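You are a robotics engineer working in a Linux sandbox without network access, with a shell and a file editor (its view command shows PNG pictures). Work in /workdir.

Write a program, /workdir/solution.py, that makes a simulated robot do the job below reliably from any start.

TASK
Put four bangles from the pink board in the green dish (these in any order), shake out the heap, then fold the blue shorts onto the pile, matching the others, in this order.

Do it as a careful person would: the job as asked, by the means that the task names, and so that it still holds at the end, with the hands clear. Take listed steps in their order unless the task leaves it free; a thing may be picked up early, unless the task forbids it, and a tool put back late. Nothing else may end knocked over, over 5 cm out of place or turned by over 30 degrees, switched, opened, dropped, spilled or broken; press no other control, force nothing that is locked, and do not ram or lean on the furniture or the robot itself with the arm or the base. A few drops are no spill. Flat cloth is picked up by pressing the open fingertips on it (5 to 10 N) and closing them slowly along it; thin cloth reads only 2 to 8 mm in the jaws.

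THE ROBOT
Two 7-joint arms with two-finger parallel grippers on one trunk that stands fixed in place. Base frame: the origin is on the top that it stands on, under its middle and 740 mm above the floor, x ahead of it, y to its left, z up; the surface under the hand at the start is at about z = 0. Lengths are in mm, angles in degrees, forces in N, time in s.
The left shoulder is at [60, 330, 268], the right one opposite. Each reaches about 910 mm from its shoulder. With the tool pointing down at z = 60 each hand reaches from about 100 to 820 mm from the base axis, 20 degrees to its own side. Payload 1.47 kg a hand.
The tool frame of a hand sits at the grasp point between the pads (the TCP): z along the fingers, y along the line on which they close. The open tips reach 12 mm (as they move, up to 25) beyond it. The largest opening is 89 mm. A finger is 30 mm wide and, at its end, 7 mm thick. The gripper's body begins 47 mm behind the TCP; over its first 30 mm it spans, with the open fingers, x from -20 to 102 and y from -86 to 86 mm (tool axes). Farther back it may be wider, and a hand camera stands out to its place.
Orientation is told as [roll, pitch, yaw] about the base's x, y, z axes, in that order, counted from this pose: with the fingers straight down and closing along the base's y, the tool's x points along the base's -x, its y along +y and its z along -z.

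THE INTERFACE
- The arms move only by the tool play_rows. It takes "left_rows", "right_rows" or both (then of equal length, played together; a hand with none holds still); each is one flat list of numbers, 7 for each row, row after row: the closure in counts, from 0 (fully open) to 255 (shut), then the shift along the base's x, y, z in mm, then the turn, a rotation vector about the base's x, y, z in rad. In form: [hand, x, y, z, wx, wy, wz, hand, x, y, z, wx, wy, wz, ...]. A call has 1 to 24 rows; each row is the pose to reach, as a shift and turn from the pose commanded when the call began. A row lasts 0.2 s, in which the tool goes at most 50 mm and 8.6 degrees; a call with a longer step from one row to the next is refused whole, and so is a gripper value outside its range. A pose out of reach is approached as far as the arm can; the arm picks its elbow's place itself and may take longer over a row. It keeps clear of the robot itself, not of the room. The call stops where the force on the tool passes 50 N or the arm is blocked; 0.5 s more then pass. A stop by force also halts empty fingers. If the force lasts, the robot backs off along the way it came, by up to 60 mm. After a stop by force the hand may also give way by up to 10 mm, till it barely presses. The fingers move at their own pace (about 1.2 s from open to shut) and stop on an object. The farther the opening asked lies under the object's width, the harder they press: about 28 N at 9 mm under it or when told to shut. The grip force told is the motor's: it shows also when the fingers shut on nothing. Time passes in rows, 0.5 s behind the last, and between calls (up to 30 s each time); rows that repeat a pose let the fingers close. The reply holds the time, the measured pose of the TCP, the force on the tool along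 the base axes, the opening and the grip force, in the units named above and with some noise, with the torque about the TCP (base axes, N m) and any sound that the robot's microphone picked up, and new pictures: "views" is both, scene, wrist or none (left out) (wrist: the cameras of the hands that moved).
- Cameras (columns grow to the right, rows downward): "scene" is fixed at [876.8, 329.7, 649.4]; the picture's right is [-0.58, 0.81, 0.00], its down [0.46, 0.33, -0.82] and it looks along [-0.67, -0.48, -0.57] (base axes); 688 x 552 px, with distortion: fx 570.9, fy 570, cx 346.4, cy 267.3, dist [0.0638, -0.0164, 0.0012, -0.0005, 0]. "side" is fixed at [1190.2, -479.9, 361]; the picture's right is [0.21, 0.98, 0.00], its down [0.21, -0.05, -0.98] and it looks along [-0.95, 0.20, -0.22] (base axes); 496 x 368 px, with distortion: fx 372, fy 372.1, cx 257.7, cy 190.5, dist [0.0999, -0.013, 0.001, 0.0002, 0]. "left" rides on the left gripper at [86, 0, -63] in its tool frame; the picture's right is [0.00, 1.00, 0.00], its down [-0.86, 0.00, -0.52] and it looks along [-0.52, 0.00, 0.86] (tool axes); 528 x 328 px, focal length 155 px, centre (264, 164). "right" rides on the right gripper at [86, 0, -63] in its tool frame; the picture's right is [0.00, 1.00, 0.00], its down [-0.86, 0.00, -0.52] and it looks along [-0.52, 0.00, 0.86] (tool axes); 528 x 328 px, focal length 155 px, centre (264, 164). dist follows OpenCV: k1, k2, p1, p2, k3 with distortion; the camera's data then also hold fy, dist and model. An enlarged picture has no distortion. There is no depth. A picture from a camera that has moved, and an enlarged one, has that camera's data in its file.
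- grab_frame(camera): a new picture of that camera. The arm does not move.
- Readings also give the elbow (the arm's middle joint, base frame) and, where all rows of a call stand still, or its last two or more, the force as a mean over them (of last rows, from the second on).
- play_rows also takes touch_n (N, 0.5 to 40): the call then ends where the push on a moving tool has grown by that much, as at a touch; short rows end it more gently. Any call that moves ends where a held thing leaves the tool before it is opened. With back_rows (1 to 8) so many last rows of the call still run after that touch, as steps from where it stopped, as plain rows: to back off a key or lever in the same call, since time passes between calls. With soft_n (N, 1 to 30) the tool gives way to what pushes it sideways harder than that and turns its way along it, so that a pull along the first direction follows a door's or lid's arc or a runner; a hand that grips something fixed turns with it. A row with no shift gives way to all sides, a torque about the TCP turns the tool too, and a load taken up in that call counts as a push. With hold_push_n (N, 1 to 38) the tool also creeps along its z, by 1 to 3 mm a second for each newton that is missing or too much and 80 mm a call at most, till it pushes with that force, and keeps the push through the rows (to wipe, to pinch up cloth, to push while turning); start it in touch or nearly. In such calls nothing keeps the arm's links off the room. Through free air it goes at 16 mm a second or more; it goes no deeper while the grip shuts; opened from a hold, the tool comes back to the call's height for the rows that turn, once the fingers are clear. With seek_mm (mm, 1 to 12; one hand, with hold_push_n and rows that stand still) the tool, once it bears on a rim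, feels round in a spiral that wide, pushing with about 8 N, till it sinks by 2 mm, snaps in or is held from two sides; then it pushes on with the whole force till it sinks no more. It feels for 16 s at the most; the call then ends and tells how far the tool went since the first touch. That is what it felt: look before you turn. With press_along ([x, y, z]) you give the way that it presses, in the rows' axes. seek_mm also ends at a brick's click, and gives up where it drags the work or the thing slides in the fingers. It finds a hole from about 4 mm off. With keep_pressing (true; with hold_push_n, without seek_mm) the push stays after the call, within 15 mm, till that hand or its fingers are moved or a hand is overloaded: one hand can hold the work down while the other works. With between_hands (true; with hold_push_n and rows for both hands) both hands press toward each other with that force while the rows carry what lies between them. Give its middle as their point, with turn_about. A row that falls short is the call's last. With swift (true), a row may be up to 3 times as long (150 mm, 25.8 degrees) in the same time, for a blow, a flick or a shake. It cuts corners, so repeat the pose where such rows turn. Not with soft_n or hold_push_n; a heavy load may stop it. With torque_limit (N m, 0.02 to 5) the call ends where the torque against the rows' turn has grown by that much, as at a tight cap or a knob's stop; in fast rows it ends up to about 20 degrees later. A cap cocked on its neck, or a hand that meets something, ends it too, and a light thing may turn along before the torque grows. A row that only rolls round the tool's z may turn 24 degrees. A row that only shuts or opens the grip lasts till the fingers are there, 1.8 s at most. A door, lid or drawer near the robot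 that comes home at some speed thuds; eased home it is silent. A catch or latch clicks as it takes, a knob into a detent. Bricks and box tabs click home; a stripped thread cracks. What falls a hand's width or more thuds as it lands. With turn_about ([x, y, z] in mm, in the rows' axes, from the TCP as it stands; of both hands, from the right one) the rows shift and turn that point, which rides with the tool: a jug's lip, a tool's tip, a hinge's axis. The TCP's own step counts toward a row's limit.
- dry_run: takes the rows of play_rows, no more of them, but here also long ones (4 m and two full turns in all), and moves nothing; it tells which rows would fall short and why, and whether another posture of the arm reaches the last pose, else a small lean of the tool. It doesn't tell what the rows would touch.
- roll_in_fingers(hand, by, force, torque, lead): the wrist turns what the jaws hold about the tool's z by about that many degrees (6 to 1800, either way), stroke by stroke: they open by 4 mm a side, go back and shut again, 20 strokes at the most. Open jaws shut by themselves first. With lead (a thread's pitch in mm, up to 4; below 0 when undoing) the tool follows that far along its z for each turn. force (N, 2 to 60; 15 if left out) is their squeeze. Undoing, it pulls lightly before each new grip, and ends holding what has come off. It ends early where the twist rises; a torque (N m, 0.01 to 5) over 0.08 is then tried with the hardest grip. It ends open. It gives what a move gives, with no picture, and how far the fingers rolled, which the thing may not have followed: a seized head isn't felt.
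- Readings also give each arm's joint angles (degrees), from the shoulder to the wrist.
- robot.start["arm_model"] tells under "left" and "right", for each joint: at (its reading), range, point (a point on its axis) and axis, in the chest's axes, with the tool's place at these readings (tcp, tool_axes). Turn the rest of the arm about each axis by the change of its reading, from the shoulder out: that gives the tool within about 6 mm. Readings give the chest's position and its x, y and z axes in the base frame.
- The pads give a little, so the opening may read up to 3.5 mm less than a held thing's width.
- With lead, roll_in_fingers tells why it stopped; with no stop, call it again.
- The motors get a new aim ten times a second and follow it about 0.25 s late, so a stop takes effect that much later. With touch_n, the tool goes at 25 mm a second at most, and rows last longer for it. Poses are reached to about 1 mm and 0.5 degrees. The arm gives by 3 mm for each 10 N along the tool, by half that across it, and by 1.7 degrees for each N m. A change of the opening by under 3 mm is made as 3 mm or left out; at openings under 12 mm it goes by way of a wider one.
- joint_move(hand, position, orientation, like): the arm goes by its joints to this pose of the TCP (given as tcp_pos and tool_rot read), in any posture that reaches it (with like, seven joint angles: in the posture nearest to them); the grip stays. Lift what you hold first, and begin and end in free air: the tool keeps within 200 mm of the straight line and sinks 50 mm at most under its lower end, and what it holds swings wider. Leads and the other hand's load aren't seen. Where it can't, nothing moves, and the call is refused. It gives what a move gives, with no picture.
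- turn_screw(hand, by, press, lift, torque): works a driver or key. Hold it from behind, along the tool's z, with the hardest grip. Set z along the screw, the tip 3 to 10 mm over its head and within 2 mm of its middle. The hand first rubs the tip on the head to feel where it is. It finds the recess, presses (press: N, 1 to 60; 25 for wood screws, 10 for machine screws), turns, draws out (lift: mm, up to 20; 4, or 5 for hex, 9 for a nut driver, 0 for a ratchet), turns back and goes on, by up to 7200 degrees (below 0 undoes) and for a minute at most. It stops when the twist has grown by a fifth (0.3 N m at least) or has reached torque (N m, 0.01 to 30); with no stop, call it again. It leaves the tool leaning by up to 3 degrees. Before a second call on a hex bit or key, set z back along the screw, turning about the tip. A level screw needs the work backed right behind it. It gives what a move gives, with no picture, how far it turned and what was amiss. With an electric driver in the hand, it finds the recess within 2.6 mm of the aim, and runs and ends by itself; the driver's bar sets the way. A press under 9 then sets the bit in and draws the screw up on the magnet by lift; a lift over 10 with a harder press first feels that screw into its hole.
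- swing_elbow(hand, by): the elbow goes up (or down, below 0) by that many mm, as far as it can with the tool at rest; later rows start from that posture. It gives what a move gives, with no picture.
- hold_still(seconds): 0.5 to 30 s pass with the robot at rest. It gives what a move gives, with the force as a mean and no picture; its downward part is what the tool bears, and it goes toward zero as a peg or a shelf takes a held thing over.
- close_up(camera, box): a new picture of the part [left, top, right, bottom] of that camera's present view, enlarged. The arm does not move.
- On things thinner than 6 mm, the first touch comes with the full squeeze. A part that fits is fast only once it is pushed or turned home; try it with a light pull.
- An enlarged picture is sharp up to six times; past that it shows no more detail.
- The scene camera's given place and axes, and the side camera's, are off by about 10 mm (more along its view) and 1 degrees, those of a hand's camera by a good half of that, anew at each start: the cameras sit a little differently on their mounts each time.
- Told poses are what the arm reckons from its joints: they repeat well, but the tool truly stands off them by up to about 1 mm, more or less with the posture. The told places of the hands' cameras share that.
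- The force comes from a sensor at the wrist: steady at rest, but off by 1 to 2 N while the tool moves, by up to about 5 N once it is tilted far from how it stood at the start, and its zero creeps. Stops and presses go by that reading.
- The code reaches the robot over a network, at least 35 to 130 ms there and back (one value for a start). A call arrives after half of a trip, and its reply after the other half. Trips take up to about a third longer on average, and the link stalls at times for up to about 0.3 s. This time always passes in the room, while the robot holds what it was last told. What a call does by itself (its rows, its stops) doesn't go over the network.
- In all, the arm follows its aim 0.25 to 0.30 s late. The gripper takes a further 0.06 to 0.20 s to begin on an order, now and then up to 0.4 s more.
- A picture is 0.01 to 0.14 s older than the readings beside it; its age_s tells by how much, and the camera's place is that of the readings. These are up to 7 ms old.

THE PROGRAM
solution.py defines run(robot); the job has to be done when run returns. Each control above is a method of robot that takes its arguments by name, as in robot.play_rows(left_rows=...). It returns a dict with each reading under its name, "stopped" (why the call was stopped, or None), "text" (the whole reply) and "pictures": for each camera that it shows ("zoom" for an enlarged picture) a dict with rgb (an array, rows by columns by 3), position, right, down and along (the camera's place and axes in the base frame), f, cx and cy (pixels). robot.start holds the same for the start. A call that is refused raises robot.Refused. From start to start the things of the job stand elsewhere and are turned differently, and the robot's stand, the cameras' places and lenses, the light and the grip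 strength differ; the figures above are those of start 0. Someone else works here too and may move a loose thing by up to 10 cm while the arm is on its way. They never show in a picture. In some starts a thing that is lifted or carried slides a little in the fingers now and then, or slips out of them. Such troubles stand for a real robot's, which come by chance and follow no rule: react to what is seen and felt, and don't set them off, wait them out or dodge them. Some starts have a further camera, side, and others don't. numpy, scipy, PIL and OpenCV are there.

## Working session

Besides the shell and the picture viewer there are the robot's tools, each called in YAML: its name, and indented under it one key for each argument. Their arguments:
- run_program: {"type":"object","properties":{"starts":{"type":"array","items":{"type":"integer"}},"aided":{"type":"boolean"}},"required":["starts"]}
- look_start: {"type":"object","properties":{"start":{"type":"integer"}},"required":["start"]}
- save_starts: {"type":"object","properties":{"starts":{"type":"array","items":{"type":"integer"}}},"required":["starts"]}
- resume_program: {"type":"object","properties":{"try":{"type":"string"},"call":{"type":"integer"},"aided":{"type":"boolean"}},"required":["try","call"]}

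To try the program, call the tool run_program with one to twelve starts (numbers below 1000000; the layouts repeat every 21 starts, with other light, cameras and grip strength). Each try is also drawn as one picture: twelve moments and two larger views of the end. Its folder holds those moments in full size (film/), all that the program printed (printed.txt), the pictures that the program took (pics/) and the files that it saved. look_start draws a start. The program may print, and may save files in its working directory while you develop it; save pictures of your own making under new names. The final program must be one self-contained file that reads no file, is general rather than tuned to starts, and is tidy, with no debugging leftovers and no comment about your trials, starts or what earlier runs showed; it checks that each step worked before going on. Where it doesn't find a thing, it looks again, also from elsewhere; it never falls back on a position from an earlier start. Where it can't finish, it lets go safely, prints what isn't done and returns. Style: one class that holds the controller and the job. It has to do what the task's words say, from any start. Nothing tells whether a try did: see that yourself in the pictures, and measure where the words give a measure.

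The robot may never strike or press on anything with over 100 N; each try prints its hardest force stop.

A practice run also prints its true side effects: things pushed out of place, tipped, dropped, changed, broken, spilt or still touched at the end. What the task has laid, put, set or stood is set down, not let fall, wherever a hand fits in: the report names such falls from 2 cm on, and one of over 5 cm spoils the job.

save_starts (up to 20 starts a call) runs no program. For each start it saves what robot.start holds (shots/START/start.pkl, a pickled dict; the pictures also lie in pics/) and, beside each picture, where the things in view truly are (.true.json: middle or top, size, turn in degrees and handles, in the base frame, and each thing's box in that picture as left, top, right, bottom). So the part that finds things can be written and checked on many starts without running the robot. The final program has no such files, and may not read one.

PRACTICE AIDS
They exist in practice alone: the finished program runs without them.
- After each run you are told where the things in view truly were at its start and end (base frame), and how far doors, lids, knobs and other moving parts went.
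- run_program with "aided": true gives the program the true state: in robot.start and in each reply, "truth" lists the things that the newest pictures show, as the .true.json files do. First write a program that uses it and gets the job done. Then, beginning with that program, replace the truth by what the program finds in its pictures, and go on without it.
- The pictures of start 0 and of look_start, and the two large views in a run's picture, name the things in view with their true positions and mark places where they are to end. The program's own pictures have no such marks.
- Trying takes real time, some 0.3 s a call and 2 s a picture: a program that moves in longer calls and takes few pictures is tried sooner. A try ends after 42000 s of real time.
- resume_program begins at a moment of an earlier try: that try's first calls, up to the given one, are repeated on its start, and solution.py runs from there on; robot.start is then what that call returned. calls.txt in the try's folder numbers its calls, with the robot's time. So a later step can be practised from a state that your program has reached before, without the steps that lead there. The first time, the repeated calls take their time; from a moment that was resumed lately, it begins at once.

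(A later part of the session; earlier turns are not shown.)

View /workdir/tmp/a.png

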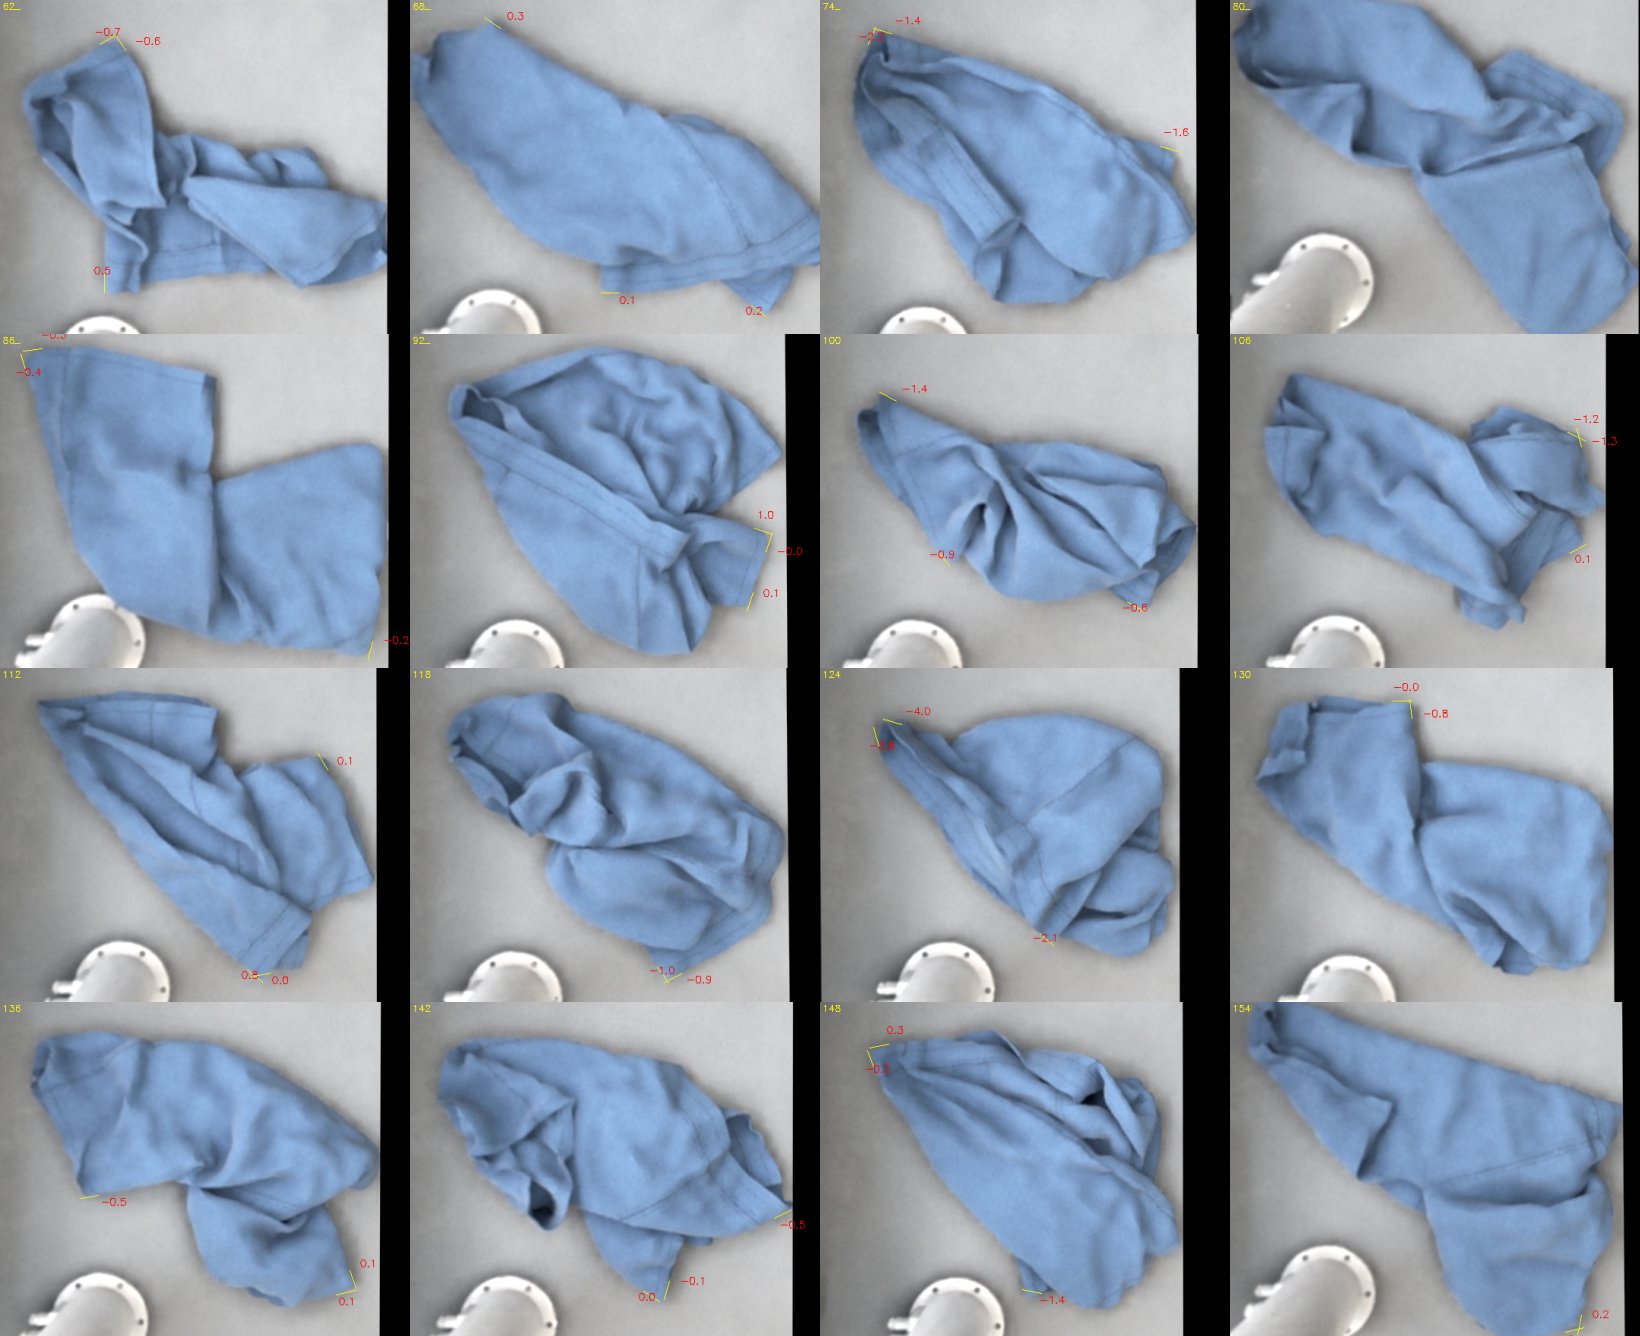

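```bash
cd /workdir; ls; wc -l src/job.py
```

```text
pics
runs
shots
solution.py
src
start0
tmp
tools
1153 src/job.py
```

```bash
cd /workdir; sed -n 1,420p src/job.py
```

```text
"""Put the bangles in the dish, shake out the shorts and fold them onto the pile.

Lengths are in mm and angles in degrees, in the robot's base frame.
"""
from functools import partial
from itertools import combinations

import cv2
import numpy as np
from scipy.ndimage import minimum_filter1d
from scipy.optimize import least_squares
from scipy.spatial.transform import Rotation

HANDS = ("left", "right")
SHOULDER = {"left": np.array([60.0, 330.0]), "right": np.array([60.0, -330.0])}
DOWN = np.diag([-1.0, 1.0, -1.0])
UP = np.array([0.0, 0.0, 1.0])
OPEN = 89.0
TABLE_FRONT = 600.0
HANGER = np.array([420.0, -420.0, 630.0])

BANGLES = 4
RING_RADIUS = 26.5
RING_HEIGHT = 14.0
DISH_SIDE = 145.0
DISH_RIM = 30.0
PILE_TOP = 43.0
PILE_LENGTH = 280.0
PILE_WIDTH = 319.0
WAIST = 375.0
WAISTBAND = 37.0
RISE = 285.0
BITE = 40.0
ATTEMPTS = 10
PATIENCE = 1600.0


def unit(angle):
    return np.array([np.cos(np.radians(angle)), np.sin(np.radians(angle)), 0.0])


def heading(vector):
    return float(np.degrees(np.arctan2(vector[1], vector[0])))


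def wrap(angle, middle=0.0, period=360.0):
    return (angle - middle + period / 2) % period + middle - period / 2


def at(point, z):
    return np.array([point[0], point[1], z], float)


def apart(a, b):
    return float(np.hypot(a[0] - b[0], a[1] - b[1]))


def tool(spin, lean=0.0, toward=0.0):
    """A hand pointing down, turned by spin, its fingers then leant toward a heading."""
    tilt = Rotation.from_rotvec(unit(toward - 90) * np.radians(lean))
    return (tilt * Rotation.from_euler("z", spin, degrees=True)).as_matrix() @ DOWN


class Job:
    def __init__(self, robot):
        self.robot = robot
        self.now = robot.start
        self.troubles = (RuntimeError, robot.Refused)
        self.opening = {hand: OPEN for hand in HANDS}
        self.mount = {hand: np.zeros(6) for hand in HANDS}
        self.white = {}
        self.dish = None
        self.stored = []
        self.pile = None
        self.let_go = None
        self.misses = 0

    # Readings

    def position(self, hand):
        return np.array(self.now[hand + "_tcp_pos"], float)

    def rotation(self, hand):
        turn = Rotation.from_euler("xyz", self.now[hand + "_tool_rot"], degrees=True)
        return turn.as_matrix() @ DOWN

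    def spin(self, hand):
        """A hand's turn about the vertical, within the range of its wrist."""
        bearing = heading(self.position(hand)[:2] - SHOULDER[hand])
        return wrap(heading(self.rotation(hand)[:, 1]) - 90, bearing + 180)

    def force(self, hand):
        return np.array(self.now[hand + "_force"], float)

    def gap(self, hand):
        return self.now[hand + "_finger_gap"]

    def holds(self, hand):
        return self.opening[hand] == 0 and self.gap(hand) > 0.8

    def require_hold(self, *hands):
        for hand in hands:
            if not self.holds(hand):
                raise RuntimeError(f"the {hand} hand holds nothing")

    # Motion

    @staticmethod
    def counts(opening):
        return float(np.clip(255 * (1 - opening / OPEN), 0, 255))

    @staticmethod
    def between(start, goal, step, turn):
        """Poses from start to goal, for the same hands, no more than step and turn apart."""
        spans = {hand: (goal[hand][0] - p, Rotation.from_matrix(goal[hand][1] @ r.T).as_rotvec())
                 for hand, (p, r) in start.items()}
        count = max(max(np.linalg.norm(shift) / step, np.degrees(np.linalg.norm(w)) / turn)
                    for shift, w in spans.values())
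        count = max(1, int(np.ceil(count)))
        return [{hand: (start[hand][0] + shift * k / count,
                        Rotation.from_rotvec(w * k / count).as_matrix() @ start[hand][1])
                 for hand, (shift, w) in spans.items()} for k in range(1, count + 1)]

    def poses(self, hands):
        return {hand: (self.position(hand), self.rotation(hand)) for hand in hands}

    def play(self, poses, **options):
        rows = {}
        for hand, (p0, r0) in self.poses(poses[0]).items():
            rows[hand + "_rows"] = [
                float(value) for pose in poses
                for value in (self.counts(self.opening[hand]), *(pose[hand][0] - p0),
                              *Rotation.from_matrix(pose[hand][1] @ r0.T).as_rotvec())]
        self.now = self.robot.play_rows(views="none", **rows, **options)
        return self.now["stopped"]

    def follow(self, waypoints, step=48.0, rest=0, **options):
        """Go through waypoints, each a dict of hand: (position, rotation or None).

        With touch_n, tell whether something was touched; any other stop is an error.
        """
        last = self.poses(waypoints[0])
        path = []
        for waypoint in waypoints:
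            goal = {hand: (np.array(p, float), last[hand][1] if r is None else r)
                    for hand, (p, r) in waypoint.items()}
            path += self.between(last, goal, step, 8.3)
            last = goal
        path += [last] * rest
        while path:
            bridge = self.between(self.poses(last), path[0], 49.5, 8.5)[:-1][:12]
            count = 24 - len(bridge)
            if len(bridge) == 12:
                raise RuntimeError("a pose is out of reach")
            stopped = self.play(bridge + path[:count], **options)
            if stopped and "touch_n" in options and "changed by" in stopped:
                return True
            if stopped:
                raise RuntimeError(stopped)
            path = path[count:]
        return False

    def move(self, hand, position, rotation=None, **options):
        return self.follow([{hand: (position, rotation)}], **options)

    def shift(self, hand, by, **options):
        return self.move(hand, self.position(hand) + by, **options)

    def travel(self, hand, position, spin, lean=0.0, toward=0.0, rest=1):
        """Go through free air to a pose, ending with the elbow up and the wrist unflipped."""
        rotation = tool(spin, lean, toward)
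        joints = self.now[hand + "_joint angles"]
        if abs(joints[2]) > 20 or abs(joints[4]) > 80 or joints[5] < 10 or joints[1] < -30:
            self.by_joints(hand, position, spin, rotation)
        self.follow(self.turning_way(hand, position, spin, lean, toward), rest=rest)
        if abs(self.now[hand + "_joint angles"][2]) > 40:
            self.by_joints(hand, position, spin, rotation)

    def by_joints(self, hand, position, spin, rotation):
        bearing = heading(np.array(position[:2]) - SHOULDER[hand])
        sign = 1 if hand == "right" else -1
        like = [sign * bearing, 0, 0, 110, 0, 70, sign * wrap(bearing + 180 - spin)]
        angles = Rotation.from_matrix(rotation @ DOWN).as_euler("xyz", degrees=True)
        try:
            self.now = self.robot.joint_move(hand=hand, position=[float(v) for v in position],
                                             orientation=angles.tolist(), like=like)
        except self.robot.Refused as refusal:
            print("going straight, as the joint move was refused:", refusal)

    def turning_way(self, hand, position, spin, lean=0.0, toward=0.0):
        """Waypoints to a pose which turn the hand the way round that its wrist allows."""
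        way = [{hand: (position, tool(spin, lean, toward))}]
        if abs(spin - self.spin(hand)) > 150:
            halfway = tool((spin + self.spin(hand)) / 2, lean, toward)
            way.insert(0, {hand: ((self.position(hand) + position) / 2, halfway)})
        return way

    def jaws(self, hands, opening, **options):
        self.opening.update({hand: opening for hand in hands})
        self.play([self.poses(hands)], **options)

    def shut(self, hands, **options):
        """Close the jaws on cloth, and afresh where they stall before the grip is firm."""
        slack = list(hands)
        for attempt in range(7):
            if attempt:
                self.jaws(slack, max(self.gap(hand) for hand in slack) + 7)
            for opening in (4.0, 0.0):
                self.jaws(slack, opening, **options)
            slack = [hand for hand in slack if self.now[hand + "_grasp_force"] < 14]
            if not slack:
                return

    def feel_down(self, hand, point, rotation=None):
        """Lower a hand until it feels the cloth; a touch right at the outset may be a jolt."""
        for _ in range(2):
            height = self.position(hand)[2]
            if not self.move(hand, at(point, 4), rotation, step=10, touch_n=4):
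                raise RuntimeError(f"the {hand} hand felt no cloth")
            if self.position(hand)[2] < height - 14:
                return

    def touch(self, hand, point, rotation=None):
        self.move(hand, at(point, 58 + self.ground(point)), rotation, step=40, rest=1)
        self.feel_down(hand, point)

    def pinch(self, targets, opening, height=0.0, least=2.2, inward=0.0):
        """Press the open fingertips on cloth and gather it; targets is hand: (point, rotation).

        A hand that catches less than least tries again, shifted by inward.
        """
        for _ in range(3):
            self.opening.update({hand: opening for hand in targets})
            self.follow([{hand: (at(p, height + self.ground(p) + z), r) for hand, (p, r) in targets.items()}
                         for z in (100, 58)], step=40, rest=1)
            for hand, (point, rotation) in targets.items():
                if apart(self.position(hand), point) > 12:
                    raise RuntimeError(f"the {hand} hand does not reach the cloth")
                self.feel_down(hand, point, rotation)
            self.shut(list(targets), hold_push_n=7, press_along=[0, 0, -1])
            targets = {hand: (p + inward, r) for hand, (p, r) in targets.items() if self.gap(hand) < least}
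            if not targets:
                return
            self.jaws(list(targets), 20.0)
        raise RuntimeError("the fingers catch too little cloth")

    def slide(self, point, spin, goal, turned=0.0):
        """Press the right hand's open fingers on the shorts and slide them over the table."""
        self.opening["right"] = 80.0
        self.travel("right", at(point, 120), spin, rest=0)
        self.touch("right", point)
        self.move("right", at(goal, self.position("right")[2]), tool(spin + turned), step=15,
                  hold_push_n=6, press_along=[0, 0, -1])
        self.jaws(["right"], OPEN)
        self.shift("right", 100 * UP)

    # Pictures

    def view(self, hand, around=None, size=None):
        """A picture of a hand's camera, enlarged to size mm around a point if one is given."""
        whole = self.balanced(self.robot.grab_frame(camera=hand)["pictures"][hand], hand)
        if around is None:
            return whole
        half = whole["focal"] * size / 2 / np.linalg.norm(around - whole["origin"])
        limit = np.array(whole["rgb"].shape[1::-1])
        middle = np.clip(self.pixels(whole, around), 20, limit - 20)
        box = [*np.maximum(middle - half, 0), *np.minimum(middle + half, limit)]
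        reply = self.robot.close_up(camera=hand, box=[int(v) for v in box])
        return self.balanced(reply["pictures"]["zoom"], hand)

    def balanced(self, picture, hand):
        """A picture with its camera's data, scaled so that the table is a grey of 1."""
        rgb = picture["rgb"].astype(np.float32)
        smooth = cv2.blur(rgb, (5, 5))[::4, ::4].reshape(-1, 3) + 1
        light = smooth.mean(axis=1)
        bright = light > 0.45 * np.percentile(light, 95)
        light, tints = light[bright], (smooth / light[:, None])[bright]
        white = self.white.setdefault(hand, np.median(tints, axis=0))
        grey = np.abs(tints - white).sum(axis=1) < 0.08
        if grey.mean() > 0.15:
            white, light = np.median(tints[grey], axis=0), light[grey]
        return {"rgb": rgb / (white * np.median(light)).astype(np.float32), "hand": hand,
                "origin": np.array(picture["position"], float),
                "axes": np.array([picture[k] for k in ("right", "down", "along")], float).T,
                "focal": picture["f"], "centre": np.array([picture["cx"], picture["cy"]])}

    def camera(self, view):
        """The camera's place and axes, with what is known about its mount put right."""
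        mount = self.mount[view["hand"]]
        turn = Rotation.from_rotvec(np.radians(mount[3:])).as_matrix()
        return view["origin"] + view["axes"] @ mount[:3], view["axes"] @ turn

    def pixels(self, view, points):
        origin, axes = self.camera(view)
        local = (np.asarray(points) - origin) @ axes
        return view["centre"] + view["focal"] * local[..., :2] / np.maximum(local[..., 2:], 1e-3)

    def rays(self, view, pixels):
        origin, axes = self.camera(view)
        local = (np.asarray(pixels, float) - view["centre"]) / view["focal"]
        rays = np.concatenate([local, np.ones_like(local[..., :1])], axis=-1) @ axes.T
        return origin, rays / np.linalg.norm(rays, axis=-1, keepdims=True)

    def sample(self, view, points):
        pixels = self.pixels(view, points).astype(np.float32)
        return cv2.remap(view["rgb"], pixels, None, cv2.INTER_LINEAR)

    def plan(self, view, middle, reach, z):
        """The level plane at height z, a pixel to the mm, x along the rows; and its first point."""
        first = np.array(middle[:2], float) - reach
        x, y = np.meshgrid(*(np.arange(2 * reach) + c for c in first))
        return self.sample(view, np.stack([x, y, np.full_like(x, z)], axis=-1)), first

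    @staticmethod
    def colours(image, blur=1.0):
        """Brightness, and the shares by which green exceeds blue and red."""
        red, green, blue = cv2.split(cv2.GaussianBlur(image, (0, 0), blur))
        total = red + green + blue + 0.15
        return total / 3, (green - blue) / total, (green - red) / total

    @classmethod
    def denim(cls, image):
        light, over_blue, over_red = cls.colours(image)
        return (light > 0.13) & (over_red - over_blue > 0.065) & (over_blue < -0.02)

    @staticmethod
    def border(mask, least):
        """The outline of a mask's largest patch in steps of a pixel; None if under least pixels."""
        found = cv2.findContours(mask.astype(np.uint8), cv2.RETR_EXTERNAL, cv2.CHAIN_APPROX_NONE)[0]
        largest = max(found, key=cv2.contourArea, default=None)
        if largest is None or cv2.contourArea(largest) < least:
            return None
        points = largest[:, 0].astype(float)
        points = sum(np.roll(points, k, axis=0) for k in (-1, 0, 1)) / 3
        length = np.cumsum(np.linalg.norm(points - np.roll(points, 1, axis=0), axis=1))
        marks = np.arange(length[-1])
        return np.stack([np.interp(marks, length, p, period=length[-1]) for p in points.T], axis=1)

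    @staticmethod
    def corners(outline, span, widest):
        """The indices and angles of an outline's convex corners."""
        back, ahead = ((np.roll(outline, k, axis=0) - outline)[:, :2] @ [1, 1j] for k in (span, -span))
        angles = np.angle(ahead * back.conj(), deg=True) % 360
        sharpest = angles == minimum_filter1d(angles, 2 * span + 1, mode="wrap")
        indices = np.flatnonzero(sharpest & (angles < widest))
        return indices, angles[indices]

    def overlook(self, point, height, spin=180.0, size=None):
        """Look down on a point with the right hand's camera, clear of its fingers."""
        outward = at(point, 0) - 68 * unit(spin - 180) - at(SHOULDER["right"], 0)
        place = at(SHOULDER["right"], height) + outward * max(1, 260 / np.linalg.norm(outward))
        self.opening["right"] = OPEN
        self.travel("right", place, spin, 14, spin - 180)
        return self.view("right", None if size is None else at(point, 0), size)

    # The things on the board

    def find_rings(self, view, middle, reach):
        """The middles of the golden rings; what belongs to one ring does not count toward another."""
        image, first = self.plan(view, middle, reach, RING_HEIGHT)
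        light, over_blue, over_red = self.colours(image)
        gold = np.clip((over_blue - 0.045) / 0.04, 0, 1) * (light > 0.2) * (over_red < 0.01)
        gold = gold.astype(np.float32)
        off = np.abs(np.hypot(*np.mgrid[-40:41, -40:41]) - RING_RADIUS)
        line, band = (kernel / kernel.sum() for kernel in (1.0 * (off < 0.6), np.exp(-off ** 2 / 50)))
        hollow = cv2.blur(gold, (11, 11)) < 0.5
        rings = []
        while True:
            wide = cv2.dilate(gold, cv2.getStructuringElement(cv2.MORPH_ELLIPSE, (9, 9)))
            match, closed = (cv2.filter2D(source, -1, kernel, borderType=cv2.BORDER_CONSTANT)
                             for source, kernel in ((gold, band), (wide, line)))
            match *= hollow & (closed > 0.7)
            if match.max() < 0.15:
                return [ring for ring in rings if ring[0] < TABLE_FRONT]
            place = cv2.minMaxLoc(match)[3]
            rings.append(at(first + place, RING_HEIGHT))
            cv2.circle(gold, place, int(RING_RADIUS), 0, 11)
            hollow[max(place[1] - 14, 0):place[1] + 15, max(place[0] - 14, 0):place[0] + 15] = False

    def find_dish(self, view, middle, reach):
        """The middle of the dish's rim and the heading of a side."""
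        image, first = self.plan(view, middle, reach, DISH_RIM)
        light, over_blue, over_red = self.colours(image)
        green = ((over_red > 0.035) & (over_blue > -0.005) & (light > 0.16)).astype(np.uint8)
        green = cv2.morphologyEx(green, cv2.MORPH_OPEN, np.ones((3, 3), np.uint8))
        count, labels = cv2.connectedComponents(cv2.dilate(green, np.ones((25, 25), np.uint8)))
        for label in range(1, count):
            points = np.argwhere((labels == label) & (green > 0))[:, ::-1].astype(np.float32)
            centre, sides, angle = cv2.minAreaRect(points)
            if all(DISH_SIDE - 12 < side < DISH_SIDE + 25 for side in sides):
                return at(first + centre, DISH_RIM), wrap(angle, 0, 90)
        return None

    def find_pile(self, view, middle, reach):
        """The corner where the top garment's two folds meet, and the heading of its long edge."""
        image, first = self.plan(view, middle, reach, PILE_TOP - 5)
        light, over_blue, over_red = self.colours(image, 2.0)
        cream = (light > 0.6) & (over_blue > 0.014) & (over_red > -0.04) & (over_red < 0.01)
        cream = cv2.morphologyEx(cream.astype(np.uint8), cv2.MORPH_OPEN, np.ones((15, 15), np.uint8))
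        outline = self.border(cream, 45000)
        if outline is None:
            return None
        outline = outline + first
        angle = wrap(cv2.minAreaRect(outline.astype(np.float32))[2], 0, 90)
        for _ in range(3):
            along, across = outline @ unit(angle)[:2], outline @ unit(angle + 90)[:2]
            front, side = np.percentile(along, 95), np.percentile(across, 5)
            on_front = (along > front - 14) & (across > side + 25) & (across < side + 210)
            on_side = (across < side + 14) & (along < front - 25) & (along > front - 240)
            if min(on_front.sum(), on_side.sum()) < 90:
                return None
            slopes = (np.polyfit(along[on_side], across[on_side], 1)[0],
                      -np.polyfit(across[on_front], along[on_front], 1)[0])
            point = (np.median(along[on_front]) * unit(angle)
                     + np.median(across[on_side]) * unit(angle + 90))
            angle += np.degrees(np.mean(slopes))
        return at(point, PILE_TOP - 5), angle

    def calibrate(self, views):
        """Fit the right camera's mount so that several views agree on the things of the board."""
```

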